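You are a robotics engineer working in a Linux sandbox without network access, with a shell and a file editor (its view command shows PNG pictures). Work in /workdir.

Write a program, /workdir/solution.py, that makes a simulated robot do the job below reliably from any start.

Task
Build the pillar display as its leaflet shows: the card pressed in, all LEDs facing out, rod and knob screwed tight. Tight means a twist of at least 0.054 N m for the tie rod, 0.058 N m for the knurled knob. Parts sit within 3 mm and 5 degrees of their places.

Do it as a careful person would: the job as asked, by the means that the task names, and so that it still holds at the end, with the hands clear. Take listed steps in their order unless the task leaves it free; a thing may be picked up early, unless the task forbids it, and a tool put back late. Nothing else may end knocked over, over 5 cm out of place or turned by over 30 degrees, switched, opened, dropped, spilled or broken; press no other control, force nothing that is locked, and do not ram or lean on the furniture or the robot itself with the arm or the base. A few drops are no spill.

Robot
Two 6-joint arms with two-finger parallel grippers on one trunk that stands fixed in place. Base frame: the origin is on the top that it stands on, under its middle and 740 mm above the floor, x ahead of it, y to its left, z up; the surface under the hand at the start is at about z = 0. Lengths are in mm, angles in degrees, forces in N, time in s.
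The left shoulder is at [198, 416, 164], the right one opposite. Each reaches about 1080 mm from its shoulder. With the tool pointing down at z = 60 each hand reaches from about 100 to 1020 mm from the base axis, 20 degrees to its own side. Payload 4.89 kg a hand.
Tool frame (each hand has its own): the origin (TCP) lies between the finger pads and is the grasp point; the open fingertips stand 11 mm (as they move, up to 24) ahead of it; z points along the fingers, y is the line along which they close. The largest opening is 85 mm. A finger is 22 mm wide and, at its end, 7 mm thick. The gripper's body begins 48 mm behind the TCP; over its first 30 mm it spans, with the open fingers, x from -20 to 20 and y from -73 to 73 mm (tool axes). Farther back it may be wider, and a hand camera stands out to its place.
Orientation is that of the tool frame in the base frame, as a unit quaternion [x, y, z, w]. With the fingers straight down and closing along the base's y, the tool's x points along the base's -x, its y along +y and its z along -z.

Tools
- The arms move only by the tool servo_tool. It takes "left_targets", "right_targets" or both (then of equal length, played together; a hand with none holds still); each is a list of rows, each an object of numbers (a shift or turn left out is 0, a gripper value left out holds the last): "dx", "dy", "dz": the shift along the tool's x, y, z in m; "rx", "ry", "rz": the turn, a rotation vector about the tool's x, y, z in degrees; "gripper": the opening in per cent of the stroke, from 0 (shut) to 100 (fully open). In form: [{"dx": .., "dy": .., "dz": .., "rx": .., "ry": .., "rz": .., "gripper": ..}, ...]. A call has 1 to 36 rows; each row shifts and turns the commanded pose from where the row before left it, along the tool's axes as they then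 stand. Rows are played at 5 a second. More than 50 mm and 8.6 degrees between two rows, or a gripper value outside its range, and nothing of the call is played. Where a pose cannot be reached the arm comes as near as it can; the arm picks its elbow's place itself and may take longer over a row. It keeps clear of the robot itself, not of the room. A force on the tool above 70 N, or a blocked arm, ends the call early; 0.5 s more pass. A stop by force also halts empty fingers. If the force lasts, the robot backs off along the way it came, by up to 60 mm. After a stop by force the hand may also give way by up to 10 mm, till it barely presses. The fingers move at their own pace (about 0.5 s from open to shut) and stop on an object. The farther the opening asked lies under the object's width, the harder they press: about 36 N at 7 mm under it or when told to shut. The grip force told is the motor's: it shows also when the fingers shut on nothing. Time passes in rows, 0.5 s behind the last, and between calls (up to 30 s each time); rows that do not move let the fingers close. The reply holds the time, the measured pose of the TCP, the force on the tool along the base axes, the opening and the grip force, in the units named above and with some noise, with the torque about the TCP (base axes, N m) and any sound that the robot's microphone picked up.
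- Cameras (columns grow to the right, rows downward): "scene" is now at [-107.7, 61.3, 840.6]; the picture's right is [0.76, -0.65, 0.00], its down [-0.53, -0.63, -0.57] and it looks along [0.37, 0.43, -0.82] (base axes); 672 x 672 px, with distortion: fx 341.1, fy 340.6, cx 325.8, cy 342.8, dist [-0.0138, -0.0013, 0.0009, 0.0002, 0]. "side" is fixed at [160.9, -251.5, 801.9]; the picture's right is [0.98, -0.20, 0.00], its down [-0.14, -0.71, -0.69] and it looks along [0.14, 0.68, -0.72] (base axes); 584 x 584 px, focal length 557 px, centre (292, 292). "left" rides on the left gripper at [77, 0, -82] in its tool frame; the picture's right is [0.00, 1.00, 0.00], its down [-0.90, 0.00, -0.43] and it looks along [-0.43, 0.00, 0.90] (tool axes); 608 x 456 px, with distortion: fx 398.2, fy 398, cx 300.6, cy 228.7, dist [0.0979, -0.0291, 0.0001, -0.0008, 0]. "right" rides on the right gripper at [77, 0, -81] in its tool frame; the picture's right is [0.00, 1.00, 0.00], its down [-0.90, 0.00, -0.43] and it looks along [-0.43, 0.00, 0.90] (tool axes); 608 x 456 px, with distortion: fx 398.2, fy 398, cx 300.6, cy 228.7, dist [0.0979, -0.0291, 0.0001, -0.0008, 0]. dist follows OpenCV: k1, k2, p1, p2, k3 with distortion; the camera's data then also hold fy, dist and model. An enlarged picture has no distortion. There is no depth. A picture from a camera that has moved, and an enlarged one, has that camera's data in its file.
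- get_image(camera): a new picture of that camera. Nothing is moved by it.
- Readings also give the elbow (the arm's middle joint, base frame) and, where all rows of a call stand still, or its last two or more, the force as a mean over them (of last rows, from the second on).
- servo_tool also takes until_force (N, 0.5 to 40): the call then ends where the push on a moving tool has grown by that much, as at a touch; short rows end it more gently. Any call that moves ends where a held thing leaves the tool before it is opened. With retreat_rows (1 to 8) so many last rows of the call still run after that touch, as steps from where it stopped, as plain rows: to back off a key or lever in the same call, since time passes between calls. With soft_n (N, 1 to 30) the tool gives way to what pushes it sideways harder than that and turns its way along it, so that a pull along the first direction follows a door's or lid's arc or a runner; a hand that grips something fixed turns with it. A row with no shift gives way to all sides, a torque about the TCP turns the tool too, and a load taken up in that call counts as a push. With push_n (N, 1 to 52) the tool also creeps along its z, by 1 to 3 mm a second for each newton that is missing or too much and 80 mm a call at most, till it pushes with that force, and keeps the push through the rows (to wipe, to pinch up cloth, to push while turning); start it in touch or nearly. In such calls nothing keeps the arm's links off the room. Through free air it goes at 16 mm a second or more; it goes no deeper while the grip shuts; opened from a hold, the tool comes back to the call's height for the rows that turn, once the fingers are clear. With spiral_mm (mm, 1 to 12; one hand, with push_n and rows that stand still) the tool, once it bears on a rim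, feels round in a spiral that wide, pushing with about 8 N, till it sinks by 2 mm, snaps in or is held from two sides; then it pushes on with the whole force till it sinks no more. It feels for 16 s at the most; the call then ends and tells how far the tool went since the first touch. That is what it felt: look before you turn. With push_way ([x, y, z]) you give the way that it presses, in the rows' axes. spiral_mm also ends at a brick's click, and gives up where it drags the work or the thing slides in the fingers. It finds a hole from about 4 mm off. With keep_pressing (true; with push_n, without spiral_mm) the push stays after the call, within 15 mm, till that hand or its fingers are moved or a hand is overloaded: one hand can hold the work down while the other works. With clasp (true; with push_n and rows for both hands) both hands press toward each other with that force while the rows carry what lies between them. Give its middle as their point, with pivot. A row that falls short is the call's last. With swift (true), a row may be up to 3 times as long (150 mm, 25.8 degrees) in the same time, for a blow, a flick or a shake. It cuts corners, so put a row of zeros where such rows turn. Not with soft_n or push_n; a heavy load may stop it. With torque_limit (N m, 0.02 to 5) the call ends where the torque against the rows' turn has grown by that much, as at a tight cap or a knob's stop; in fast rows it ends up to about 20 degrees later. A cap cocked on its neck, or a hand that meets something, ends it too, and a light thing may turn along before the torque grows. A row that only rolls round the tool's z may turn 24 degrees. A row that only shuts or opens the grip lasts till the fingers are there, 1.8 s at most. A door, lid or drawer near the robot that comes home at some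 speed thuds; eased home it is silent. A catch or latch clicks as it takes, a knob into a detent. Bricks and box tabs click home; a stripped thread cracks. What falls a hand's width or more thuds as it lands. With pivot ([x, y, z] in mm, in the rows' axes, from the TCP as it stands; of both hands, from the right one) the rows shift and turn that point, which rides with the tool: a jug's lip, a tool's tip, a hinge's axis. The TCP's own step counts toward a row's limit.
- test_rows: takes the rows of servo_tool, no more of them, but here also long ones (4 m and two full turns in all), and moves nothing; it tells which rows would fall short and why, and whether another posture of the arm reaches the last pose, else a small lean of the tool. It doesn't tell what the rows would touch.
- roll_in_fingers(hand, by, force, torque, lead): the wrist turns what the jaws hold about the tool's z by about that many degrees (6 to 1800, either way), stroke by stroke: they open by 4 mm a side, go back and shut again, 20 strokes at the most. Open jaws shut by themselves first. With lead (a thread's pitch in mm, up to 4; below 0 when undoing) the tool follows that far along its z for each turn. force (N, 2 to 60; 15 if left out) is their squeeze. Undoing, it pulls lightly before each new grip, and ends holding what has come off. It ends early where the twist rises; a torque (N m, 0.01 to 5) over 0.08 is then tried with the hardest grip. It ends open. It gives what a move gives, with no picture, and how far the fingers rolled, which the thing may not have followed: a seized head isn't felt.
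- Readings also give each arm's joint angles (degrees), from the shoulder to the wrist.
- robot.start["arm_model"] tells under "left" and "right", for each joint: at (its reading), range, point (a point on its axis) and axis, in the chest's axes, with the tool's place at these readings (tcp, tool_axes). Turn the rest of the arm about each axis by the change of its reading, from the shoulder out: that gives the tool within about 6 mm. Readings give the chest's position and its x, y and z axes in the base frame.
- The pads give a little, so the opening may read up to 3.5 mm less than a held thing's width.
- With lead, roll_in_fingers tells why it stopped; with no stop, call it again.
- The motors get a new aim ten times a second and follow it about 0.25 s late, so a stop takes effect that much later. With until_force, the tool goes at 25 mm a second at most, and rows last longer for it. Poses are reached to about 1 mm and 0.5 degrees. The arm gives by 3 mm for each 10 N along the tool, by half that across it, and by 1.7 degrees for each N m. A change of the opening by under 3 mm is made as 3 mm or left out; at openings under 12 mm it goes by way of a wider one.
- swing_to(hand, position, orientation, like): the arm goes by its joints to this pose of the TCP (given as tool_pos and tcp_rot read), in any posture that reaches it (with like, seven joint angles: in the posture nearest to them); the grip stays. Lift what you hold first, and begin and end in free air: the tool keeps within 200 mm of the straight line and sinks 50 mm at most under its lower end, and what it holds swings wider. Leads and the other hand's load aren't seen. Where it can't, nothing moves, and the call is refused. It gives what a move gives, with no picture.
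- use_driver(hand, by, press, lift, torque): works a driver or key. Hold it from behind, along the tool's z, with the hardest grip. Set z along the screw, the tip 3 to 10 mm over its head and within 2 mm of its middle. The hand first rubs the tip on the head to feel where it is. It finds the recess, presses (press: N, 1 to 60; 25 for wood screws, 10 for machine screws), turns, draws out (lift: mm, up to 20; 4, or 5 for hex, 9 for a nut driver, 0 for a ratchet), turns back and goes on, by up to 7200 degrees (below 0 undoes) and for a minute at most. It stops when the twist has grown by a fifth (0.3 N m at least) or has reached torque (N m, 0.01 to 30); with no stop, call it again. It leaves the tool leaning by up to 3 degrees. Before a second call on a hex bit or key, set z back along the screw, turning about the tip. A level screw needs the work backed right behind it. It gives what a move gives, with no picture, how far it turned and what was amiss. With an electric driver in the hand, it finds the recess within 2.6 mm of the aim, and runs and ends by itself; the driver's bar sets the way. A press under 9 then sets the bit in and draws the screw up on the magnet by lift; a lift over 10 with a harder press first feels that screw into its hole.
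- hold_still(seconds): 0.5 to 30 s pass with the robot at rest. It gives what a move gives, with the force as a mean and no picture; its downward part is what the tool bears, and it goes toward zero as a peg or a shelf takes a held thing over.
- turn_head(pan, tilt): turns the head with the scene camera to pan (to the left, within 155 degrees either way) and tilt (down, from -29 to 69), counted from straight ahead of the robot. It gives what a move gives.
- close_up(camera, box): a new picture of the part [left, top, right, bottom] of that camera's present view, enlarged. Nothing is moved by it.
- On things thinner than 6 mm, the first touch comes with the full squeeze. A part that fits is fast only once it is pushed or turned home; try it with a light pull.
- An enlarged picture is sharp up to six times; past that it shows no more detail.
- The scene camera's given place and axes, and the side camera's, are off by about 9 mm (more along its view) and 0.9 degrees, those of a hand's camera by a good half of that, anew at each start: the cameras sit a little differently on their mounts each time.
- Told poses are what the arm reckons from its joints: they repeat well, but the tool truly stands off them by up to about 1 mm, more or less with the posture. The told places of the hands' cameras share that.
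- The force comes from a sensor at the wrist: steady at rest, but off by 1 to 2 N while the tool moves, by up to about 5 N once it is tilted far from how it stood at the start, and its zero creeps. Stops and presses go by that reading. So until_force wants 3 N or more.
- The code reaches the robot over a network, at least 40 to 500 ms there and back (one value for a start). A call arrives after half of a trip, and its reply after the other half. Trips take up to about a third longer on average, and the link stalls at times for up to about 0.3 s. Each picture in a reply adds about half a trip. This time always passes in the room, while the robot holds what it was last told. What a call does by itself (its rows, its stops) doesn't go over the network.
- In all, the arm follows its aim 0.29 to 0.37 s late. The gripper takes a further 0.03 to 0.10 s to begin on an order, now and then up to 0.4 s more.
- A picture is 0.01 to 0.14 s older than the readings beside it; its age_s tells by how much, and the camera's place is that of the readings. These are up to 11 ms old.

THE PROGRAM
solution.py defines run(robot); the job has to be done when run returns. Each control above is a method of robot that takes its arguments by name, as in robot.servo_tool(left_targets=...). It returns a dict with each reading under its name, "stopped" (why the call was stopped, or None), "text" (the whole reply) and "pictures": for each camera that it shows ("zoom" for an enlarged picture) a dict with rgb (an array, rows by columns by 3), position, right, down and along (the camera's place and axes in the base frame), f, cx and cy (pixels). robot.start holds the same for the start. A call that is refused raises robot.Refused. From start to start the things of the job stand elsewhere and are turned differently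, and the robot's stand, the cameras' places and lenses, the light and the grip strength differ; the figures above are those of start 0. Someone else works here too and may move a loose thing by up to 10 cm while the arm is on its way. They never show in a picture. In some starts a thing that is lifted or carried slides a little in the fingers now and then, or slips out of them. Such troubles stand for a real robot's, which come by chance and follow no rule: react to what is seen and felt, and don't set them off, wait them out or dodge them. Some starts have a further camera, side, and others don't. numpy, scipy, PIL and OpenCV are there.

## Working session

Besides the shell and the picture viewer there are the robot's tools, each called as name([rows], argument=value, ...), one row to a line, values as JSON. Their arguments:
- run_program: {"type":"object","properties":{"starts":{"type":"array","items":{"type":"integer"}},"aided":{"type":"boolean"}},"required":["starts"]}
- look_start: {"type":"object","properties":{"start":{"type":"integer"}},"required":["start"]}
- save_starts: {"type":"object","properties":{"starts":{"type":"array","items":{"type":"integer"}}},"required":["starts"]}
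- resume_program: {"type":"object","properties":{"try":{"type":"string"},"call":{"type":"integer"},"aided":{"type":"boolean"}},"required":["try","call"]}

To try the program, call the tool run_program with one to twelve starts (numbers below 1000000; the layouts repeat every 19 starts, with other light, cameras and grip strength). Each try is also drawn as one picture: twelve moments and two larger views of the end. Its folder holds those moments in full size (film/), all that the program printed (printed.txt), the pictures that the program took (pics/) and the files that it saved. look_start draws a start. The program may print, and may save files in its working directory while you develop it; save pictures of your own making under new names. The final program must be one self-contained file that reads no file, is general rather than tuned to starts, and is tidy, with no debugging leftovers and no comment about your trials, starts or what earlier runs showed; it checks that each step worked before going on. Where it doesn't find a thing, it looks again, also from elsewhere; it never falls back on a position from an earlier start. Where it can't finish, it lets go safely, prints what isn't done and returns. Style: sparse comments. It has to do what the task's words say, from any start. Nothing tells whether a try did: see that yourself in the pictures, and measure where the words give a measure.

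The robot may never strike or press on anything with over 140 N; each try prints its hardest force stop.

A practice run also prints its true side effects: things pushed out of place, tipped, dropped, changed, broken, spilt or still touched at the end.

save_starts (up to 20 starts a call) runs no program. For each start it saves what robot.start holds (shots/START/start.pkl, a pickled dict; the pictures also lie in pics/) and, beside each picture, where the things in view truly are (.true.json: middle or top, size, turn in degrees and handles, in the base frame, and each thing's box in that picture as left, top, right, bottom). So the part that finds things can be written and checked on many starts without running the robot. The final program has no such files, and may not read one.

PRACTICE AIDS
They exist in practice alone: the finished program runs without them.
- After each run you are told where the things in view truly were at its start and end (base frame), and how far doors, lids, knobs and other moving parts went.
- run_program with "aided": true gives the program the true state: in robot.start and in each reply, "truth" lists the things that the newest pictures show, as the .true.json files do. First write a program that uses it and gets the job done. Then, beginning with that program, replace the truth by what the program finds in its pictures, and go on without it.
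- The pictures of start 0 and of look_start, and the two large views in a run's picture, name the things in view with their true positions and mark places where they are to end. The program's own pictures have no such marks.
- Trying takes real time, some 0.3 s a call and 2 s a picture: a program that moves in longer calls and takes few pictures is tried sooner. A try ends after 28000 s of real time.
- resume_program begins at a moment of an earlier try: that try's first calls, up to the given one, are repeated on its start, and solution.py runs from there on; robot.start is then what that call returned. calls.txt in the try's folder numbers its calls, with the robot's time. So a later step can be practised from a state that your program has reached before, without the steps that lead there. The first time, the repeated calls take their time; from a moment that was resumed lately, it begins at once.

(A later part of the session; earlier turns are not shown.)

```bash
cd /workdir && cat src/a_shapes.py src/b_arm.py
```

```text
"""Builds the pillar display: card, tie rod, four posts, four LED modules, cap and knob.

Lengths are in mm and angles in degrees; poses are 4 x 4 matrices.
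"""
import itertools
import math
import re

import cv2
import numpy as np
from scipy.optimize import least_squares
from scipy.spatial.transform import Rotation

UP = np.array([0.0, 0.0, 1.0])


class Trouble(Exception):
    """A step did not work."""


# ---------------------------------------------------------------- poses

def shift(x=0.0, y=0.0, z=0.0):
    T = np.eye(4)
    T[:3, 3] = x, y, z
    return T


def turn(x=0.0, y=0.0, z=0.0):
    T = np.eye(4)
    T[:3, :3] = Rotation.from_rotvec([x, y, z], degrees=True).as_matrix()
    return T


def flat(x, y, yaw, z=0.0):
    return shift(x, y, z) @ turn(z=yaw)


def twist(v):
    return shift(*v[:3]) @ turn(*v[3:6])


def untwist(T):
    return np.r_[T[:3, 3], Rotation.from_matrix(T[:3, :3]).as_rotvec(degrees=True)]


def apply(T, points):
    return np.asarray(points, float) @ T[:3, :3].T + T[:3, 3]


def yaw_of(T):
    return math.degrees(math.atan2(T[1, 0], T[0, 0]))


def norm(v):
    return np.linalg.norm(v, axis=-1)


def gap(A, B):
    """Distance and angle between two poses."""
    v = untwist(inv(A) @ B)
    return norm(v[:3]), norm(v[3:])


def blend(A, B, f):
    v = untwist(inv(A) @ B)
    return A @ twist(f * v)


inv = np.linalg.inv
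DOWN = turn(y=180)


# ---------------------------------------------------------------- the kit

def box(hx, hy, z0, z1, x=0.0, y=0.0):
    return np.array([[x - hx, y - hy, z0], [x + hx, y + hy, z1]], float)


def outline(hx, hy, z, x=0.0, y=0.0):
    c = [(x + i * hx, y + j * hy, z) for i, j in ((-1, -1), (1, -1), (1, 1), (-1, 1))]
    return [(c[k], c[(k + 1) % 4]) for k in range(4)]


def uprights(hx, hy, z0, z1, x=0.0, y=0.0):
    return [((x + i * hx, y + j * hy, z0), (x + i * hx, y + j * hy, z1)) for i in (-1, 1) for j in (-1, 1)]


def circle(r, z, x=0.0, y=0.0, n=16):
    c = [(x + r * math.cos(a), y + r * math.sin(a), z) for a in np.linspace(0, 2 * math.pi, n + 1)]
    return list(zip(c, c[1:]))


def cross(z, outer, groove, core):
    """The section of a corner post."""
    quarter = [(core, groove), (outer, groove), (outer, outer), (groove, outer), (groove, core)]
    c = [tuple(p) for a in range(0, 360, 90) for p in apply(flat(0, 0, a, z), np.c_[quarter, np.zeros(5)])]
    return list(zip(c, c[1:] + c[:1]))


def slab(hx, hy, z0, z1, y=0.0):
    return outline(hx, hy, z0, y=y) + uprights(hx, hy, z0, z1, y=y) + outline(hx, hy, z1, y=y)


class Shape:
    """Boxes, round pieces (radius, foot, top) and the edges that show in pictures."""

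    def __init__(self, boxes=(), rounds=(), edges=()):
        self.boxes = np.array(list(boxes) + [box(r, r, a, b) for r, a, b in rounds])
        self.screens = np.array(list(boxes) + [box(0.7 * r, 0.7 * r, a, b) for r, a, b in rounds])
        self.rounds = rounds
        self.edges = np.array(edges, float).reshape(-1, 2, 3)
        self.bounds = np.array([self.boxes[:, 0].min(0), self.boxes[:, 1].max(0)])
        self.height = self.bounds[1, 2]


CORNERS = ((1, 1), (-1, 1), (-1, -1), (1, -1))
POST_HOLES = ((0, -32), (0, 32), (-55, -32), (-55, 32))
RACK_SLOTS = (-81, -27, 27, 81)

SHAPES = {
    'base': Shape(
        [box(65, 65, 0, 34), box(20.1, 4.5, 34, 42, y=17)],
        edges=outline(65, 65, 34) + outline(20.1, 4.5, 42, y=17)
        + [e for i, j in CORNERS for e in outline(8.95, 8.95, 34, 37.5 * i, 37.5 * j)]),
    'holder': Shape([box(80, 55, 0, 28)], edges=outline(80, 55, 28) + outline(80, 55, 0)),
    'rack': Shape([box(50, 105, 0, 28)], edges=outline(50, 105, 28) + outline(50, 105, 0)),
    'card': Shape(
        [box(20, 1, 7, 59), box(16, 1, 0, 7), box(13, 3.5, 34, 52)], edges=slab(20, 1, 7, 59) + outline(16, 1, 0)),
    'rod': Shape(rounds=[(5.95, 7.1, 123), (3, 125.2, 155.5), (2.1, 155.5, 157.1), (3, 0, 6)]),
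    'post': Shape(
        [box(7.5, 7.5, 0, 141)],
        edges=uprights(7.5, 7.5, 2, 139) + cross(141, 6.65, 3, 3.55) + cross(1.4, 7.5, 2.1, 3.55)),
    'module': Shape(
        [box(29.4, 2.5, 0, 120, y=-4), box(33, 1.5, 1.3, 118.7), box(24.5, 2.5, 2, 118, y=4)],
        edges=slab(29.4, 2.5, 0, 120, y=-4) + slab(33, 1.5, 1.3, 118.7)[:8] + outline(32.4, 0.8, 120)[1::2]
        + slab(24.5, 2.5, 2, 118, y=4)),
    'cap': Shape(
        [box(49.5, 49.5, 0, 12), box(17, 17, 12, 26)],
        edges=outline(49.5, 49.5, 12) + outline(17, 17, 26) + circle(3.4, 26, n=8)),
    'knob': Shape(rounds=[(13.6, 0, 17)]),
}

SEATS = {
    'card': [shift(0, 17, 35.5)],
    'rod': [shift(z=26.5)],
    'post': [shift(37.5 * i, 37.5 * j, 14) for i, j in CORNERS],
    'module': [turn(z=a) @ shift(0, -37.5, 34) for a in (0, 90, 180, 270)],
    'cap': [shift(z=148.5)],
    'knob': [shift(z=174.5)],
}
# How far above its seat a part meets the mouth that takes it.
STROKE = {'card': 6.5, 'rod': 7.5, 'post': 20, 'module': 121, 'cap': 35, 'knob': 9}
# Turns about its own axis that leave a part the same.
TURNS = {'card': (0,), 'post': range(0, 360, 90), 'module': (0,), 'cap': range(0, 360, 90),
         'rod': range(0, 360, 45), 'knob': range(0, 360, 45)}
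ORDER = ('card', 'rod') + ('post',) * 4 + ('module',) * 4 + ('cap', 'knob')


class Thing:
    """A thing that lies on the table (no parent) or rides on another thing or in a hand."""

    def __init__(self, kind, local, parent=None):
        self.kind, self.local, self.parent = kind, local, parent
        self.shape = SHAPES[kind]
        self.home = None if parent is None else (parent, local)

    @property
    def T(self):
        return self.local if self.parent is None else self.parent.T @ self.local

    def attach(self, parent, T):
        self.parent = parent
        self.local = T if parent is None else inv(parent.T) @ T

    def corners(self):
        return apply(self.T, list(itertools.product(*self.shape.bounds.T)))


def stock(holder, rack):
    """The parts as they come, standing in the two holders."""
    parts = [Thing('card', shift(55, 32, 4), holder), Thing('rod', shift(54, -33, 4), holder)]
    parts += [Thing('post', shift(x, y, 4), holder) for x, y in POST_HOLES]
    return parts + [Thing('module', shift(0, y, 4), rack) for y in RACK_SLOTS]


def box_distances(points, T, boxes):
    """Signed distance from each point to the nearest of the boxes at pose T."""
    p = (points - T[:3, 3]) @ T[:3, :3]
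    best = np.inf
    for low, high in boxes:
        d = np.abs(p - (low + high) / 2) - (high - low) / 2
        best = np.minimum(best, norm(np.maximum(d, 0)) + np.minimum(d.max(-1), 0))
    return best


def fill(low, high, largest):
    """Balls (x, y, z, radius) that fill a box."""
    low, high = np.minimum(low, high), np.maximum(low, high)
    r = min((high - low).min() / 2, largest)
    axes = [np.linspace(a + r, b - r, math.ceil((b - a - 2 * r) / (1.5 * r) - 1e-6) + 1) for a, b in zip(low, high)]
    return np.array([(*p, r) for p in itertools.product(*axes)])


# ---------------------------------------------------------------- the arms

PAD = 12.0  # a grasp's point lies this far ahead of the TCP
MAST = np.array([(0, 0, 35, 62), (45, 0, 100, 45), (-55, 0, 100, 45)]
                + [(13 - 0.2 * z, 0, z, 40) for z in range(140, 800, 50)] + [(-140, 0, 860, 100)], float)


def finger_boxes(opening):
    half = opening / 2
    tip = math.sqrt(57 ** 2 - (half - 5) ** 2) - 32.5
    one = [((-11, half, tip - 7), (11, half + 7, tip)), ((-11, half, tip - 38), (11, half + 14, tip - 6)),
           ((-14, half + 2, tip - 58), (14, half + 32, tip - 40)), ((-18, 20, -84), (18, 65 + opening / 8, -56)),
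           ((-18, half / 2 + 8, -58), (18, half / 2 + 48, tip - 58))]
    one = np.array(one, float)
    return np.sort(np.concatenate([one, one * (1, -1, 1)]), axis=1)


def hand_balls(opening, known={}):
    """The gripper and its camera as balls in the tool frame, margins included."""
    key = round(opening)
    if key not in known:
        balls = [fill(low, high, 5 if high[2] > -30 else 10) for low, high in finger_boxes(key)]
        balls = np.concatenate(balls) + (0, 0, 0, 1)
        body = [(0, 0, -74, 28), (0, 22, -74, 27), (0, -22, -74, 27), (0, 0, -115, 44), (0, 0, -155, 46),
                (83, 0, -96, 26), (55, 0, -112, 22), (-44, 0, -102, 31)]
        known[key] = np.concatenate([balls, body])
    return known[key]


def part_balls(shape):
    return np.concatenate([fill(low, high, 9) for low, high in shape.boxes if (high - low).min() > 5]
                          or [fill(*shape.bounds, 9)])


class Arm:
    """A UR5e in its elbow-up posture.

    A config is (heading, reach and height of the wrist, pitch, lean, roll), angles in radians.
    """
    UPPER, FORE, SHOULDER, ASIDE, WRIST, TOOL = 425.0, 392.0, 164.0, 134.0, 100.0, 242.0
    HOUSING = (70.0, 115.0, 160.0)

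    def __init__(self, name, foot):
        self.name, self.foot = name, np.array([foot[0], foot[1], 0.0])
        self.side = -1.0 if name == 'left' else 1.0
        self.column = np.array([(*foot[:2], z, r) for z, r in ((15, 80), (80, 66), (160, 66), (195, 62))])
        self.T, self.aim = np.eye(4), np.eye(4)
        self.opening, self.held = 85.0, None
        self.eye, self.calibrated = np.eye(4), False

    def axes(self, heading, pitch):
        zero = np.zeros_like(heading)
        ahead = np.stack([np.cos(heading), np.sin(heading), zero], -1)
        left = np.stack([-np.sin(heading), np.cos(heading), zero], -1)
        c, s = np.cos(pitch)[..., None], np.sin(pitch)[..., None]
        return ahead, left, c * ahead - s * UP, -s * ahead - c * UP

    def config(self, T):
        x, z = T[..., :3, 0], T[..., :3, 2]
        w = T[..., :3, 3] - self.TOOL * z - self.foot
        reach = np.sqrt(np.maximum(w[..., 0] ** 2 + w[..., 1] ** 2 - self.ASIDE ** 2, 0))
        heading = np.arctan2(w[..., 1], w[..., 0]) - self.side * np.arctan2(self.ASIDE, reach)
        heading = (heading + math.pi) % (2 * math.pi) - math.pi
        ahead, left, _, _ = self.axes(heading, heading)
        pitch = np.arctan2(-(z * ahead).sum(-1), -z[..., 2])
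        link = self.axes(heading, pitch)[2]
        lean = np.arcsin(np.clip((z * left).sum(-1), -1, 1))
        roll = np.arctan2((x * np.cross(z, link)).sum(-1), -(x * link).sum(-1))
        return np.stack([heading, reach, w[..., 2], pitch, lean, roll], -1)

    def pose(self, c):
        heading, reach, height, pitch, lean, roll = np.moveaxis(c, -1, 0)
        ahead, left, link, down = self.axes(heading, pitch)
        z = np.cos(lean)[..., None] * down + np.sin(lean)[..., None] * left
        x = np.sin(roll)[..., None] * np.cross(z, link) - np.cos(roll)[..., None] * link
        T = np.zeros(heading.shape + (4, 4))
        T[..., :3, 0], T[..., :3, 1], T[..., :3, 2], T[..., 3, 3] = x, np.cross(z, x), z, 1
        T[..., :3, 3] = (self.foot + reach[..., None] * ahead + self.side * self.ASIDE * left
                         + height[..., None] * UP + self.TOOL * z)
        return T

    def links(self, T):
        """For poses T: the room left to the joints' limits, and the links as balls."""
        heading, reach, height, pitch, lean, roll = np.moveaxis(self.config(T), -1, 0)
        ahead, left, link, _ = self.axes(heading, pitch)
        inward = self.side * left
        a, h = reach - self.WRIST * np.cos(pitch), height + self.WRIST * np.sin(pitch) - self.SHOULDER
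        span = np.maximum(np.hypot(a, h), 40)
        lift = np.arctan2(a, h) - np.arccos(
            np.clip((span ** 2 + self.UPPER ** 2 - self.FORE ** 2) / (2 * span * self.UPPER), -1, 1))
        room = np.minimum.reduce([
            span - 162, 800 - span, reach - 50, 3 * (166 - np.degrees(np.abs(heading))),
            3 * (168 - np.degrees(np.abs(roll))), 3 * (np.degrees(lift) + 88), 3 * (66 - np.degrees(np.abs(lean)))])
        shoulder = self.foot + self.SHOULDER * UP
        elbow = shoulder + self.UPPER * (np.sin(lift)[:, None] * ahead + np.cos(lift)[:, None] * UP)
        wrist = shoulder + a[:, None] * ahead + h[:, None] * UP
        hand, z = T[:, :3, 3] - self.TOOL * T[:, :3, 2], T[:, :3, 2]
        balls = [(shoulder + s * inward, 64) for s in self.HOUSING]
        balls += [(shoulder + f * (elbow - shoulder) + 138 * inward, 60) for f in np.linspace(0.1, 0.9, 7)]
        balls += [(elbow + s * inward, 72) for s in (7, 80, 150)]
        balls += [(elbow + f * (wrist - elbow) + 7 * inward, 54) for f in np.linspace(0.15, 0.9, 6)]
        balls += [(wrist + s * inward, 54) for s in (-15, 60, 130)]
        balls += [(wrist + self.ASIDE * inward - 25 * link, 54), (hand - 50 * link, 54),
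                  (hand - 20 * z, 54), (hand + 45 * z, 50)]
        return room, np.stack([np.c_[p, np.full(len(p), r)] for p, r in balls], 1)

    def carried(self, T, balls):
        """Balls given in the tool frame, at poses T."""
        points = np.einsum('nij,kj->nki', T[:, :3, :3], balls[:, :3]) + T[:, None, :3, 3]
        return np.concatenate([points, np.broadcast_to(balls[:, 3:], points.shape[:2] + (1,))], -1)

    def body(self, T, opening):
        """The hand as a few large balls, with the margin that the robot keeps to itself."""
        hand = [(0, 0, -80, 44), (0, 0, -120, 54), (83, 0, -96, 38), (-44, 0, -102, 40)]
        for s in (-1, 1):
            hand += [(0, s * (opening / 2 + 7), 8, 27), (0, s * (opening / 2 + 18), -28, 30),
                     (0, s * (50 + opening / 8), -62, 34)]
        return self.carried(T, np.array(hand))


def ball_gaps(a, b):
    """The least gap between balls a (poses, balls, 4) and balls b, for each pose."""
    d = norm(a[:, :, None, :3] - b[..., None, :, :3]) - a[:, :, None, 3] - b[..., None, :, 3]
    return d.min((1, 2))


def walls(ends):
    far, left, right = ends
    return [(np.eye(4), np.array([b], float)) for b in (
        [(far - 10, -3000, 0), (3000, 3000, 3000)], [(-3000, left + 20, 0), (3000, 3000, 3000)],
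        [(-3000, -3000, 0), (3000, right - 20, 3000)])]


class World:
    """What stands where, and how much room an arm has among it."""

    def __init__(self, arms):
        self.arms, self.things, self.fixed = arms, [], []

    def other(self, arm):
        return self.arms[arm is self.arms[0]]

    def fence(self, leaflet, ends):
        """Takes in the walls, the leaflet and whatever stands beyond the kit on either side."""
        ys = [t.T[1, 3] for t in self.things] + [leaflet[1, 3]]
        spans = [(-210, 210), (-3000, min(ys) - leaflet[1, 3] - 260), (max(ys) - leaflet[1, 3] + 260, 3000)]
        self.fixed = [(leaflet @ turn(y=35), np.array([[(0, a, -10), (60, b, 330)]], float)) for a, b in spans]
        self.fixed += [(leaflet, np.array([[(120, a, 0), (200, b, 170)]], float)) for a, b in spans[:1]]
        self.fixed += [(np.eye(4), np.array([b], float)) for b in (
            [(150, -3000, 0), (3000, min(ys) - 200, 75)], [(150, max(ys) + 200, 0), (3000, 3000, 75)])]
        self.fixed += walls(ends)

    def on(self, parent, kind=None):
        return [t for t in self.things if t.parent is parent and kind in (None, t.kind)]

    def solids(self, ignore=()):
        loose = [t for t in self.things if not isinstance(t.parent, Arm) and t not in ignore]
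        return [(t.T, t.shape.boxes) for t in loose] + self.fixed

    def ball_room(self, balls, ignore=(), cap=40.0):
        room = np.minimum((balls[..., 2] - balls[..., 3]).min(-1) + 1, cap)
        for T, boxes in self.solids(ignore):
            corners = apply(T, list(itertools.product(*zip(boxes[:, 0].min(0), boxes[:, 1].max(0)))))
            reach = balls[..., 3:] + cap
            near = ((balls[..., :3] > corners.min(0) - reach) & (balls[..., :3] < corners.max(0) + reach)).all(-1)
            if near.any():
                picked = balls[near]
                np.minimum.at(room, np.nonzero(near)[0], box_distances(picked[:, :3], T, boxes) - picked[:, 3])
        return room

    def room(self, arm, poses, opening, ignore=(), load=None):
        """The least free distance at each pose; below zero it is out of reach or touches something."""
        T = np.array(poses).reshape(-1, 4, 4)
        room, links = arm.links(T)
        whole = np.concatenate([links, arm.body(T, opening)], 1)
        columns = np.concatenate([a.column for a in self.arms])
        room = np.minimum.reduce([room, ball_gaps(whole[:, 22:], links[:, :10]) + 2,
                                  ball_gaps(whole[:, 13:], columns), ball_gaps(whole[:, 3:], MAST)])
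        live = room > -5
        if live.any():
            hand = hand_balls(opening) if load is None else np.concatenate([hand_balls(opening), load])
            hand = arm.carried(T[live], hand)
            room[live] = np.minimum.reduce([room[live], self.ball_room(links[live], ignore),
                                            self.ball_room(hand, ignore, 20.0)])
            if load is not None:
                robot = np.concatenate([links[live, :10], np.tile(arm.column, (live.sum(), 1, 1))], 1)
                room[live] = np.minimum(room[live], ball_gaps(hand[:, -len(load):], robot))
        return room

    def swing(self, arm, ignore=()):
        """The headings that the arm can turn to before its shoulder sweeps into something."""
        now = arm.config(arm.T)[0]
        headings = now + np.radians(np.arange(-200, 201))
        inward = arm.side * arm.axes(headings, headings)[1]
        balls = [np.c_[arm.foot + arm.SHOULDER * UP + s * inward, np.full(len(inward), 64)] for s in arm.HOUSING]
        room = self.ball_room(np.stack(balls, 1), ignore)
        tight = room < min(room[200], 1) - 0.01
        above, below = np.nonzero(tight[200:])[0], np.nonzero(tight[200::-1])[0]
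        return (headings[201 - below[0]] if len(below) else -math.pi,
                headings[199 + above[0]] if len(above) else math.pi)
```

```bash
cd /workdir && cat src/c_plan.py src/d_view.py
```

```text
# ---------------------------------------------------------------- choosing grasps

SPARE, LOOSE = 18.0, 8.0  # the opening over a part's width when taking it and when letting go


class Grasp:
    """Where the tool is in a part's frame."""

    def __init__(self, yaw, tilt, height, width, aside=0.0, cost=0.0, y=0.0):
        self.G = shift(0, y, height) @ turn(z=yaw) @ shift(aside) @ DOWN @ turn(y=tilt) @ shift(z=-PAD)
        self.width = width
        self.cost = cost + (tilt / 15) ** 2 + abs(aside) / 10


def above(floor, tilt):
    """The grasp's height at which the lower corner of a tilted finger is at floor."""
    t = math.radians(abs(tilt))
    return floor + 12.5 * math.cos(t) + 11 * math.sin(t)


def grasps(kind, to_seat=True):
    halves, quarters, eighths = (0, 180), range(0, 360, 90), range(0, 360, 45)
    if kind == 'card':
        return [Grasp(a, t, h, 7, cost=(h - 46) / 4) for a in halves for t in (0, 16, -16, 22, -22, 32, -32)
                for h in (46, 52)]
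    if kind == 'rod':
        return [Grasp(a, 0, 108, 12) for a in eighths]
    if kind == 'post':
        return [Grasp(a, t, 121, 15) for a in quarters for t in (0, 15, -15, 28, -28, 42)]
    if kind == 'module':
        return [Grasp(a, t, 106, 13, math.copysign(s, t), 3 * (t > 0), 0.5) for a in halves
                for t in (-16, -22, 22, -32, 32, -42, 42) for s in (4, 10)]
    if kind == 'cap':
        return [Grasp(a, t, above(13.5, t), 34) for a in quarters for t in (0, 14, -14, 28, -28, 42, -42)]
    if kind == 'knob':
        return [Grasp(a, t, above(2, t), 28) for a in eighths for t in ((0,) if to_seat else (0, 20, -20, 38, -38))]
    return [Grasp(a, t, above(35.5, t), 9, y=17) for a in halves for t in (0, 15, -15, 30, -30, 42)]


def raised(T, height):
    return shift(z=height) @ T


class Option:
    """An arm and a grasp that take a part to a seat on a parent, or to a place on the table."""

    def __init__(self, cost, part, arm, grasp, parent, seat):
        self.cost, self.part, self.arm, self.grasp, self.parent, self.seat = cost, part, arm, grasp, parent, seat

    @property
    def target(self):
        return self.seat if self.parent is None else self.parent.T @ self.seat


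def cheapest(options):
    return min(filter(None, options), key=lambda o: o.cost, default=None)


class Planner:
    def __init__(self, world):
        self.world = world

    def rate(self, arm, strokes, opening, ignore=(), load=None):
        """The cost of each stroke (a list of poses); infinite where it cannot be made."""
        T = np.array(strokes)
        config, cost = arm.config(T), np.full(len(T), np.inf)
        low, high = self.world.swing(arm, ignore)
        live = (config[..., 0].min(1) >= low) & (config[..., 0].max(1) <= high)
        if live.any():
            room = self.world.room(arm, T[live], opening, ignore, load).reshape(live.sum(), -1).min(1)
            reach, roll = config[live, 0, 1], config[live, 0, 5]
            cost[live] = np.where(room < 0, np.inf, np.maximum(8 - room, 0) ** 2 / 12 + (roll / 2.2) ** 2
                                  + np.maximum(np.abs(reach - 450) - 200, 0) / 60)
        return cost

    def best(self, part, parent, seats, choices, stroke, extra=None):
        """The best way to take a part and lower it by stroke to one of the seats, or None."""
        frame, best = np.eye(4) if parent is None else parent.T, None
        extra = np.zeros(len(seats)) if extra is None else extra
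        rises = sorted({0, min(stroke, 18), min(stroke, 45), stroke + 14})
        for arm in self.world.arms:
            picks = self.rate(arm, [[raised(part.T @ g.G, h) for h in (0, 36)] for g in choices],
                              choices[0].width + SPARE, [part])
            picks += [g.cost + 4 * (not arm.calibrated) for g in choices]
            for k in np.argsort(picks):
                if picks[k] + extra.min() + 0.5 >= (best.cost if best else np.inf):
                    break
                g = choices[k]
                strokes = [[raised(frame @ S @ g.G, h) for h in rises] for S in seats]
                costs = picks[k] + extra + self.rate(arm, strokes, g.width + LOOSE, [part])
                if costs.min() < (best.cost if best else np.inf):
                    best = Option(costs.min(), part, arm, g, parent, seats[costs.argmin()])
        return best

    def inset(self, T):
        """How near a place is to a shoulder; what stands there is in the way, so it goes first and comes last."""
        return max(0.0, 330 - min(norm(T[:2, 3] - arm.foot[:2]) for arm in self.world.arms))

    def to_base(self, part, base):
        taken = [t.local[:3, 3] for t in self.world.on(base, part.kind)]
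        seats = [S @ turn(z=a) for S in SEATS[part.kind] if all(norm(S[:3, 3] - p) > 10 for p in taken)
                 for a in TURNS[part.kind]]
        extra = np.array([self.inset(base.T @ S) / 5 for S in seats])
        return self.best(part, base, seats, grasps(part.kind), STROKE[part.kind], extra - extra.min())

    def next_move(self, kind, base):
        """The best way to bring a part of this kind to the base, or None."""
        parts = [t for t in self.world.things if t.kind == kind and t.parent is not base]
        for part in sorted(parts, key=lambda t: (t.parent is not None, -self.inset(t.T), t.T[0, 3])):
            option = self.to_base(part, base)
            if option:
                return option

    def relay(self, part, base, spots):
        """A way to set a part down at one of the spots, from where it can be taken to the base."""
        kept = part.local
        for spot in spots:
            seats = [flat(*spot, a) for a in range(0, 360, 45)]
            option = self.best(part, None, seats, grasps(part.kind, False), 0)
            if option:
                part.local = option.seat
                onward = self.to_base(part, base)
                part.local = kept
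                if onward:
                    return option

    def drag(self, thing, offset):
        """A way to slide the base by its card slot, or the rack by a module, or None."""
        riders = self.world.on(thing)
        goal = shift(*offset) @ thing.T
        rim = np.array([e[0] + f * (e[1] - e[0]) for e in thing.shape.edges[:4] for f in np.arange(0, 1, 0.1)])
        rim = np.c_[rim[:, :2], np.full(len(rim), 9.0), np.full(len(rim), 1.0)]
        before, after = (self.world.ball_room(np.c_[apply(T, rim[:, :3]), rim[:, 3]][None], [thing] + riders)[0]
                         for T in (thing.T, goal))
        if after < min(before, 6) or (thing.kind == 'base' and riders):
            return None
        handles = [thing] if thing.kind == 'base' else sorted(riders, key=lambda t: self.inset(t.T))
        for handle in handles:
            choices, options = grasps(handle.kind), []
            for arm in self.world.arms:
                here = [handle.T @ g.G for g in choices]
                costs = self.rate(arm, [[T, raised(T, 36)] for T in here], choices[0].width + SPARE, [handle])
                kept, thing.local = thing.local, goal
                costs += self.rate(arm, [[shift(*offset, h) @ T for h in (0, 36)] for T in here],
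                                   choices[0].width + LOOSE, [handle])
                thing.local = kept
                options += [Option(c + g.cost + 4 * (not arm.calibrated), handle, arm, g, None, shift(*offset) @ handle.T)
                            for c, g in zip(costs, choices) if c < np.inf]
            if options:
                return cheapest(options)

    def rehearse(self, base, kinds):
        """How many parts of these kinds can be brought to the base in turn; a part on the table may be relayed."""
        things, arms = self.world.things, self.world.arms
        kept, count = ([(t.parent, t.local) for t in things], [arm.T for arm in arms]), 0
        for kind in kinds:
            if kind in ('cap', 'knob'):
                ghost = Thing(kind, base.T @ SEATS[kind][0])
                option = self.to_base(ghost, base)
                ghost = [t for t in things if t.kind == kind]
            else:
                option = self.next_move(kind, base)
                ghost = [option.part] if option else []
            if option is None:
                break
            for part in ghost:
                part.attach(base, option.target)
            option.arm.T, count = option.target @ option.grasp.G, count + 1
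        for thing, (parent, local) in zip(things, kept[0]):
            thing.parent, thing.local = parent, local
        for arm, T in zip(arms, kept[1]):
            arm.T = T
        return count

    def make_room(self, base, rack, kinds):
        """The least offsets of the rack and the base with which the arms get at all seats and parts."""
        foot = min((arm.foot for arm in self.world.arms), key=lambda p: norm(base.T[:3, 3] - p))
        along = rack.T[:2, 1] * np.sign(rack.T[:2, 1] @ (rack.T[:3, 3] - foot)[:2])
        bearing = math.degrees(math.atan2(*(base.T[:3, 3] - foot)[1::-1]))
        outward = [d * turn(z=bearing + a)[:2, 0] for d in (15, 30, 44) for a in (0, 35, -35, 65, -65)]
        still = [np.zeros(2)]
        pairs = itertools.product(still + [d * along for d in range(15, 106, 15) if self.drag(rack, d * along)],
                                  still + outward)
        kept, best = (rack.local, base.local), (-1, None)
        for pair in sorted(pairs, key=lambda p: norm(p[0]) + 2.5 * norm(p[1])):
            rack.local, base.local = shift(*pair[0]) @ kept[0], kept[1]
            if pair[1].any() and not self.drag(base, pair[1]):
                continue
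            base.local = shift(*pair[1]) @ kept[1]
            best = max(best, (self.rehearse(base, kinds), pair), key=lambda b: b[0])
            if best[0] == len(kinds):
                break
        rack.local, base.local = kept
        return best[1]


# ---------------------------------------------------------------- pictures

MOUNT = shift(76.85, 0, -81.6) @ turn(y=-25.4) @ turn(z=90)
HAND_FOCAL, HAND_CENTRE, HAND_SIZE = 398.0, np.array([300.6, 228.7]), np.array([608.0, 456.0])


class View:
    """An undistorted picture with the pose of its camera, and the boxes and balls of the robot that hide things."""

    def __init__(self, rgb, f, centre, told, arm=None, screens=(), balls=np.zeros((0, 4))):
        self.rgb, self.f, self.centre, self.told = np.asarray(rgb, np.float32), f, np.array(centre), told
        self.arm, self.screens, self.balls = arm, list(screens), balls

    @property
    def T(self):
        return self.told if self.arm is None else self.told @ self.arm.eye

    def pixels(self, points):
        """The pixels of points given in the camera's frame."""
        return points[..., :2] / np.maximum(points[..., 2:], 1) * self.f + self.centre

    def project(self, points):
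        return self.pixels(apply(inv(self.T), points))

    def inside(self, uv, margin=3):
        return ((uv >= margin) & (uv < np.array(self.rgb.shape[1::-1]) - 1 - margin)).all(-1)

    def visible(self, points, screens):
        """Which points are in the picture and not hidden by the boxes."""
        eye, seen = self.T[:3, 3], self.inside(self.project(points), 5)
        rays, centres = (points - eye) / norm(points - eye)[:, None], self.balls[:, :3] - eye
        along = np.clip(rays @ centres.T, 0, norm(points - eye)[:, None])
        seen &= (norm(rays[:, None] * along[..., None] - centres) > self.balls[:, 3]).all(1)
        for T, boxes in screens + self.screens:
            p, e = apply(inv(T), points), apply(inv(T), eye)
            ray = (e - p) / norm(e - p)[:, None] + 1e-9
            a, b = ((boxes[:, None, 0] + 0.35 - p) / ray), ((boxes[:, None, 1] - 0.35 - p) / ray)
            enter, leave = np.minimum(a, b).max(-1), np.maximum(a, b).min(-1)
            seen &= ~((enter < leave) & (leave > 0) & (enter < norm(e - p))).any(0)
        return seen

    def sample(self, image, uv):
        uv = np.asarray(uv, np.float32)
        grid = uv.reshape(len(uv), -1, 2)
        values = cv2.remap(image, grid[..., 0], grid[..., 1], cv2.INTER_LINEAR)
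        return values.reshape(uv.shape[:-1] + image.shape[2:])

    def colour(self, points):
        return self.sample(cv2.GaussianBlur(self.rgb, (0, 0), 1.0), self.project(points)) + 4


def edges_of(thing, eye):
    """A thing's edges in its own frame, with the outlines of its round pieces as seen from eye."""
    edges = list(thing.shape.edges)
    e = apply(inv(thing.T), eye)
    bearing, distance = math.atan2(e[1], e[0]), max(math.hypot(e[0], e[1]), 1e-6)
    for r, foot, top in thing.shape.rounds:
        half = math.acos(min(r / distance, 1))
        for z in (foot, top):
            facing = (e[2] > top) if z == top else (e[2] < foot)
            span = math.pi if facing else half
            angles = bearing + np.linspace(-span, span, 13 if facing else 7)
            rim = np.c_[r * np.cos(angles), r * np.sin(angles), np.full(len(angles), z)]
            edges += list(np.stack([rim[:-1], rim[1:]], 1)) if span > 0.1 else []
        for a in (bearing - half, bearing + half) if half > 0.1 else ():
            edges.append([(r * math.cos(a), r * math.sin(a), z) for z in (foot, top)])
    return np.array(edges, float).reshape(-1, 2, 3)


class Match:
    """Lays the edges of some things, moved together about a frame, over those in a picture.

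    With along, only the edges that run that way are used.
    """

    def __init__(self, view, things, frame, others=(), along=None):
        self.view, self.things, self.frame = view, things, frame
        self.x = np.zeros(6)
        points, tangents, owners = [], [], []
        for k, thing in enumerate(things):
            edges = apply(thing.T, edges_of(thing, view.T[:3, 3]))
            lengths = norm(np.diff(view.project(edges), axis=1)[:, 0])
            for (a, b), length in zip(edges, lengths):
                count = min(int(1.1 * math.sqrt(max(length - 2, 0))), 30)
                points += [a + (b - a) * (i + 0.75) / (count + 0.5) for i in range(count)]
                tangents += [(b - a) / norm(b - a)] * count
                owners += [k] * count
        points, tangents = np.reshape(points, (-1, 3)), np.reshape(tangents, (-1, 3))
        screens = [(t.T, t.shape.screens) for t in things] + [(t.T, t.shape.boxes + [[-1.5], [1.5]]) for t in others]
        seen = view.visible(points, screens)
        if along is not None:
            seen &= np.abs(tangents @ along) > 0.7
        self.owners = np.array(owners, int)[seen]
        self.points = apply(inv(frame), points[seen])
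        self.tangents = tangents[seen] @ frame[:3, :3]
        self.fits = np.zeros(len(self.points), bool)
        self.scale = view.f / np.median(norm(points - view.T[:3, 3])) if len(points) else 1.0

    @property
    def T(self):
        return self.frame @ twist(self.x)

    @property
    def change(self):
        """The motion, in the base frame, that takes the things to where they were seen."""
        return self.T @ inv(self.frame)

    def pixels(self, x, points=None):
        return self.view.project(apply(self.frame @ twist(x), self.points if points is None else points))

    def normals(self):
        t = self.pixels(self.x, self.points + 0.1 * self.tangents) - self.pixels(self.x)
        return t[:, ::-1] * (-1, 1) / np.maximum(norm(t), 1e-9)[:, None]

    def search(self, reach, step=1.2):
        """Tries every twist within reach, on a grid that moves the edges by step at a time."""
        if len(self.points) < 5:
            return self
        grid, moves, uv = [], [], self.pixels(self.x)
        step = max(step * self.scale, 1.5)
        for axis in np.nonzero(reach)[0]:
            moves.append(self.pixels(self.x + np.eye(6)[axis]) - uv)
            count = min(math.ceil(reach[axis] * np.percentile(norm(moves[-1]), 80) / step), 14)
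            grid.append(np.linspace(-reach[axis], reach[axis], 2 * count + 1))
        grid = np.array(list(itertools.product(*grid)))
        image = cv2.GaussianBlur(np.log(self.view.rgb + 15), (0, 0), 0.5 * step)
        gx, gy = (cv2.Sobel(image, cv2.CV_32F, *d) * step / 8 for d in ((1, 0), (0, 1)))
        tensor = np.stack([(gx * gx).sum(2), 2 * (gx * gy).sum(2), (gy * gy).sum(2)], -1)
        pick = slice(None, None, len(uv) // 250 + 1)
        n = self.normals()[pick]
        found = self.view.sample(tensor, uv[pick] + np.einsum('ga,anj->gnj', grid, np.array(moves)[:, pick]))
        across = np.sqrt(np.maximum((found * np.c_[n[:, 0] ** 2, n.prod(1), n[:, 1] ** 2]).sum(-1), 0))
        along = np.sqrt(np.maximum(found[..., 0] + found[..., 2] - across ** 2, 0))
        score = (across / (across + 2 * along + 0.08)).mean(1)
        score *= 1 - 0.04 * ((grid / np.abs(grid).max(0)) ** 2).sum(1)
        self.x[np.nonzero(reach)[0]] += grid[score.argmax()]
        return self

    def find_edges(self, reach):
        """For each point, the best edge across it within reach (pixels)."""
        uv, n = self.pixels(self.x), self.normals()
        across, along = np.arange(-math.ceil(reach) - 1.5, math.ceil(reach) + 1.6, 0.5), np.arange(-2, 3)
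        grid = uv[:, None, None] + n[:, None, None] * across[:, None, None] \
            + (n[:, ::-1] * (1, -1))[:, None, None] * along[:, None]
        profile = self.view.sample(cv2.GaussianBlur(self.view.rgb, (0, 0), 0.8), grid).mean(2)
        slope = norm(profile[:, 3:] - profile[:, :-3]) / 1.5
        across = (across[3:] + across[:-3])[1:-1] / 2
        middle = slope[:, 1:-1]
        peaks = (middle >= slope[:, :-2]) & (middle > slope[:, 2:]) & (middle > 1.8)
        score = peaks * middle * np.exp(-0.5 * (across / (0.7 * reach)) ** 2)
        k, rows = score.argmax(1), np.arange(len(uv))
        a, b, c = slope[rows, k], slope[rows, k + 1], slope[rows, k + 2]
        self.targets = uv + n * (across[k] + 0.25 * np.clip((a - c) / (a - 2 * b + c - 1e-9), -1, 1))[:, None]
        self.across, self.found = n, (score.max(1) > 0) & self.view.inside(uv, 4)

    def errors(self, uv):
        return ((uv - self.targets) * self.across).sum(1)

    def refine(self, sigma, reaches=(1.8, 1.0, 0.6)):
        """Least squares over the twist; sigma is how far each of its parts is thought to be off."""
        if len(self.points) < 5:
            return self
        sigma = np.array(sigma, float)
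        free = np.eye(6)[sigma > 0]
        for reach in np.maximum(np.array(reaches) * self.scale, np.linspace(3, 1.5, len(reaches))):
            self.find_edges(reach)
            noise = reach / 4

            def residuals(v):
                e = self.errors(self.pixels(v @ free))[self.found] / noise
                return np.r_[np.sign(e) * np.sqrt(np.log1p(e ** 2) / 3), v / sigma[sigma > 0]]
            if len(free):
                self.x = least_squares(residuals, free @ self.x, method='lm').x @ free
        self.fits = self.found & (np.abs(self.errors(self.pixels(self.x))) < max(0.8, 0.3 * self.scale))
        return self

    def support(self, thing=None):
        """The share of the visible edge that the picture bears out."""
        fits = self.fits if thing is None else self.fits[self.owners == self.things.index(thing)]
        return fits.sum() / (len(fits) + 4)
```

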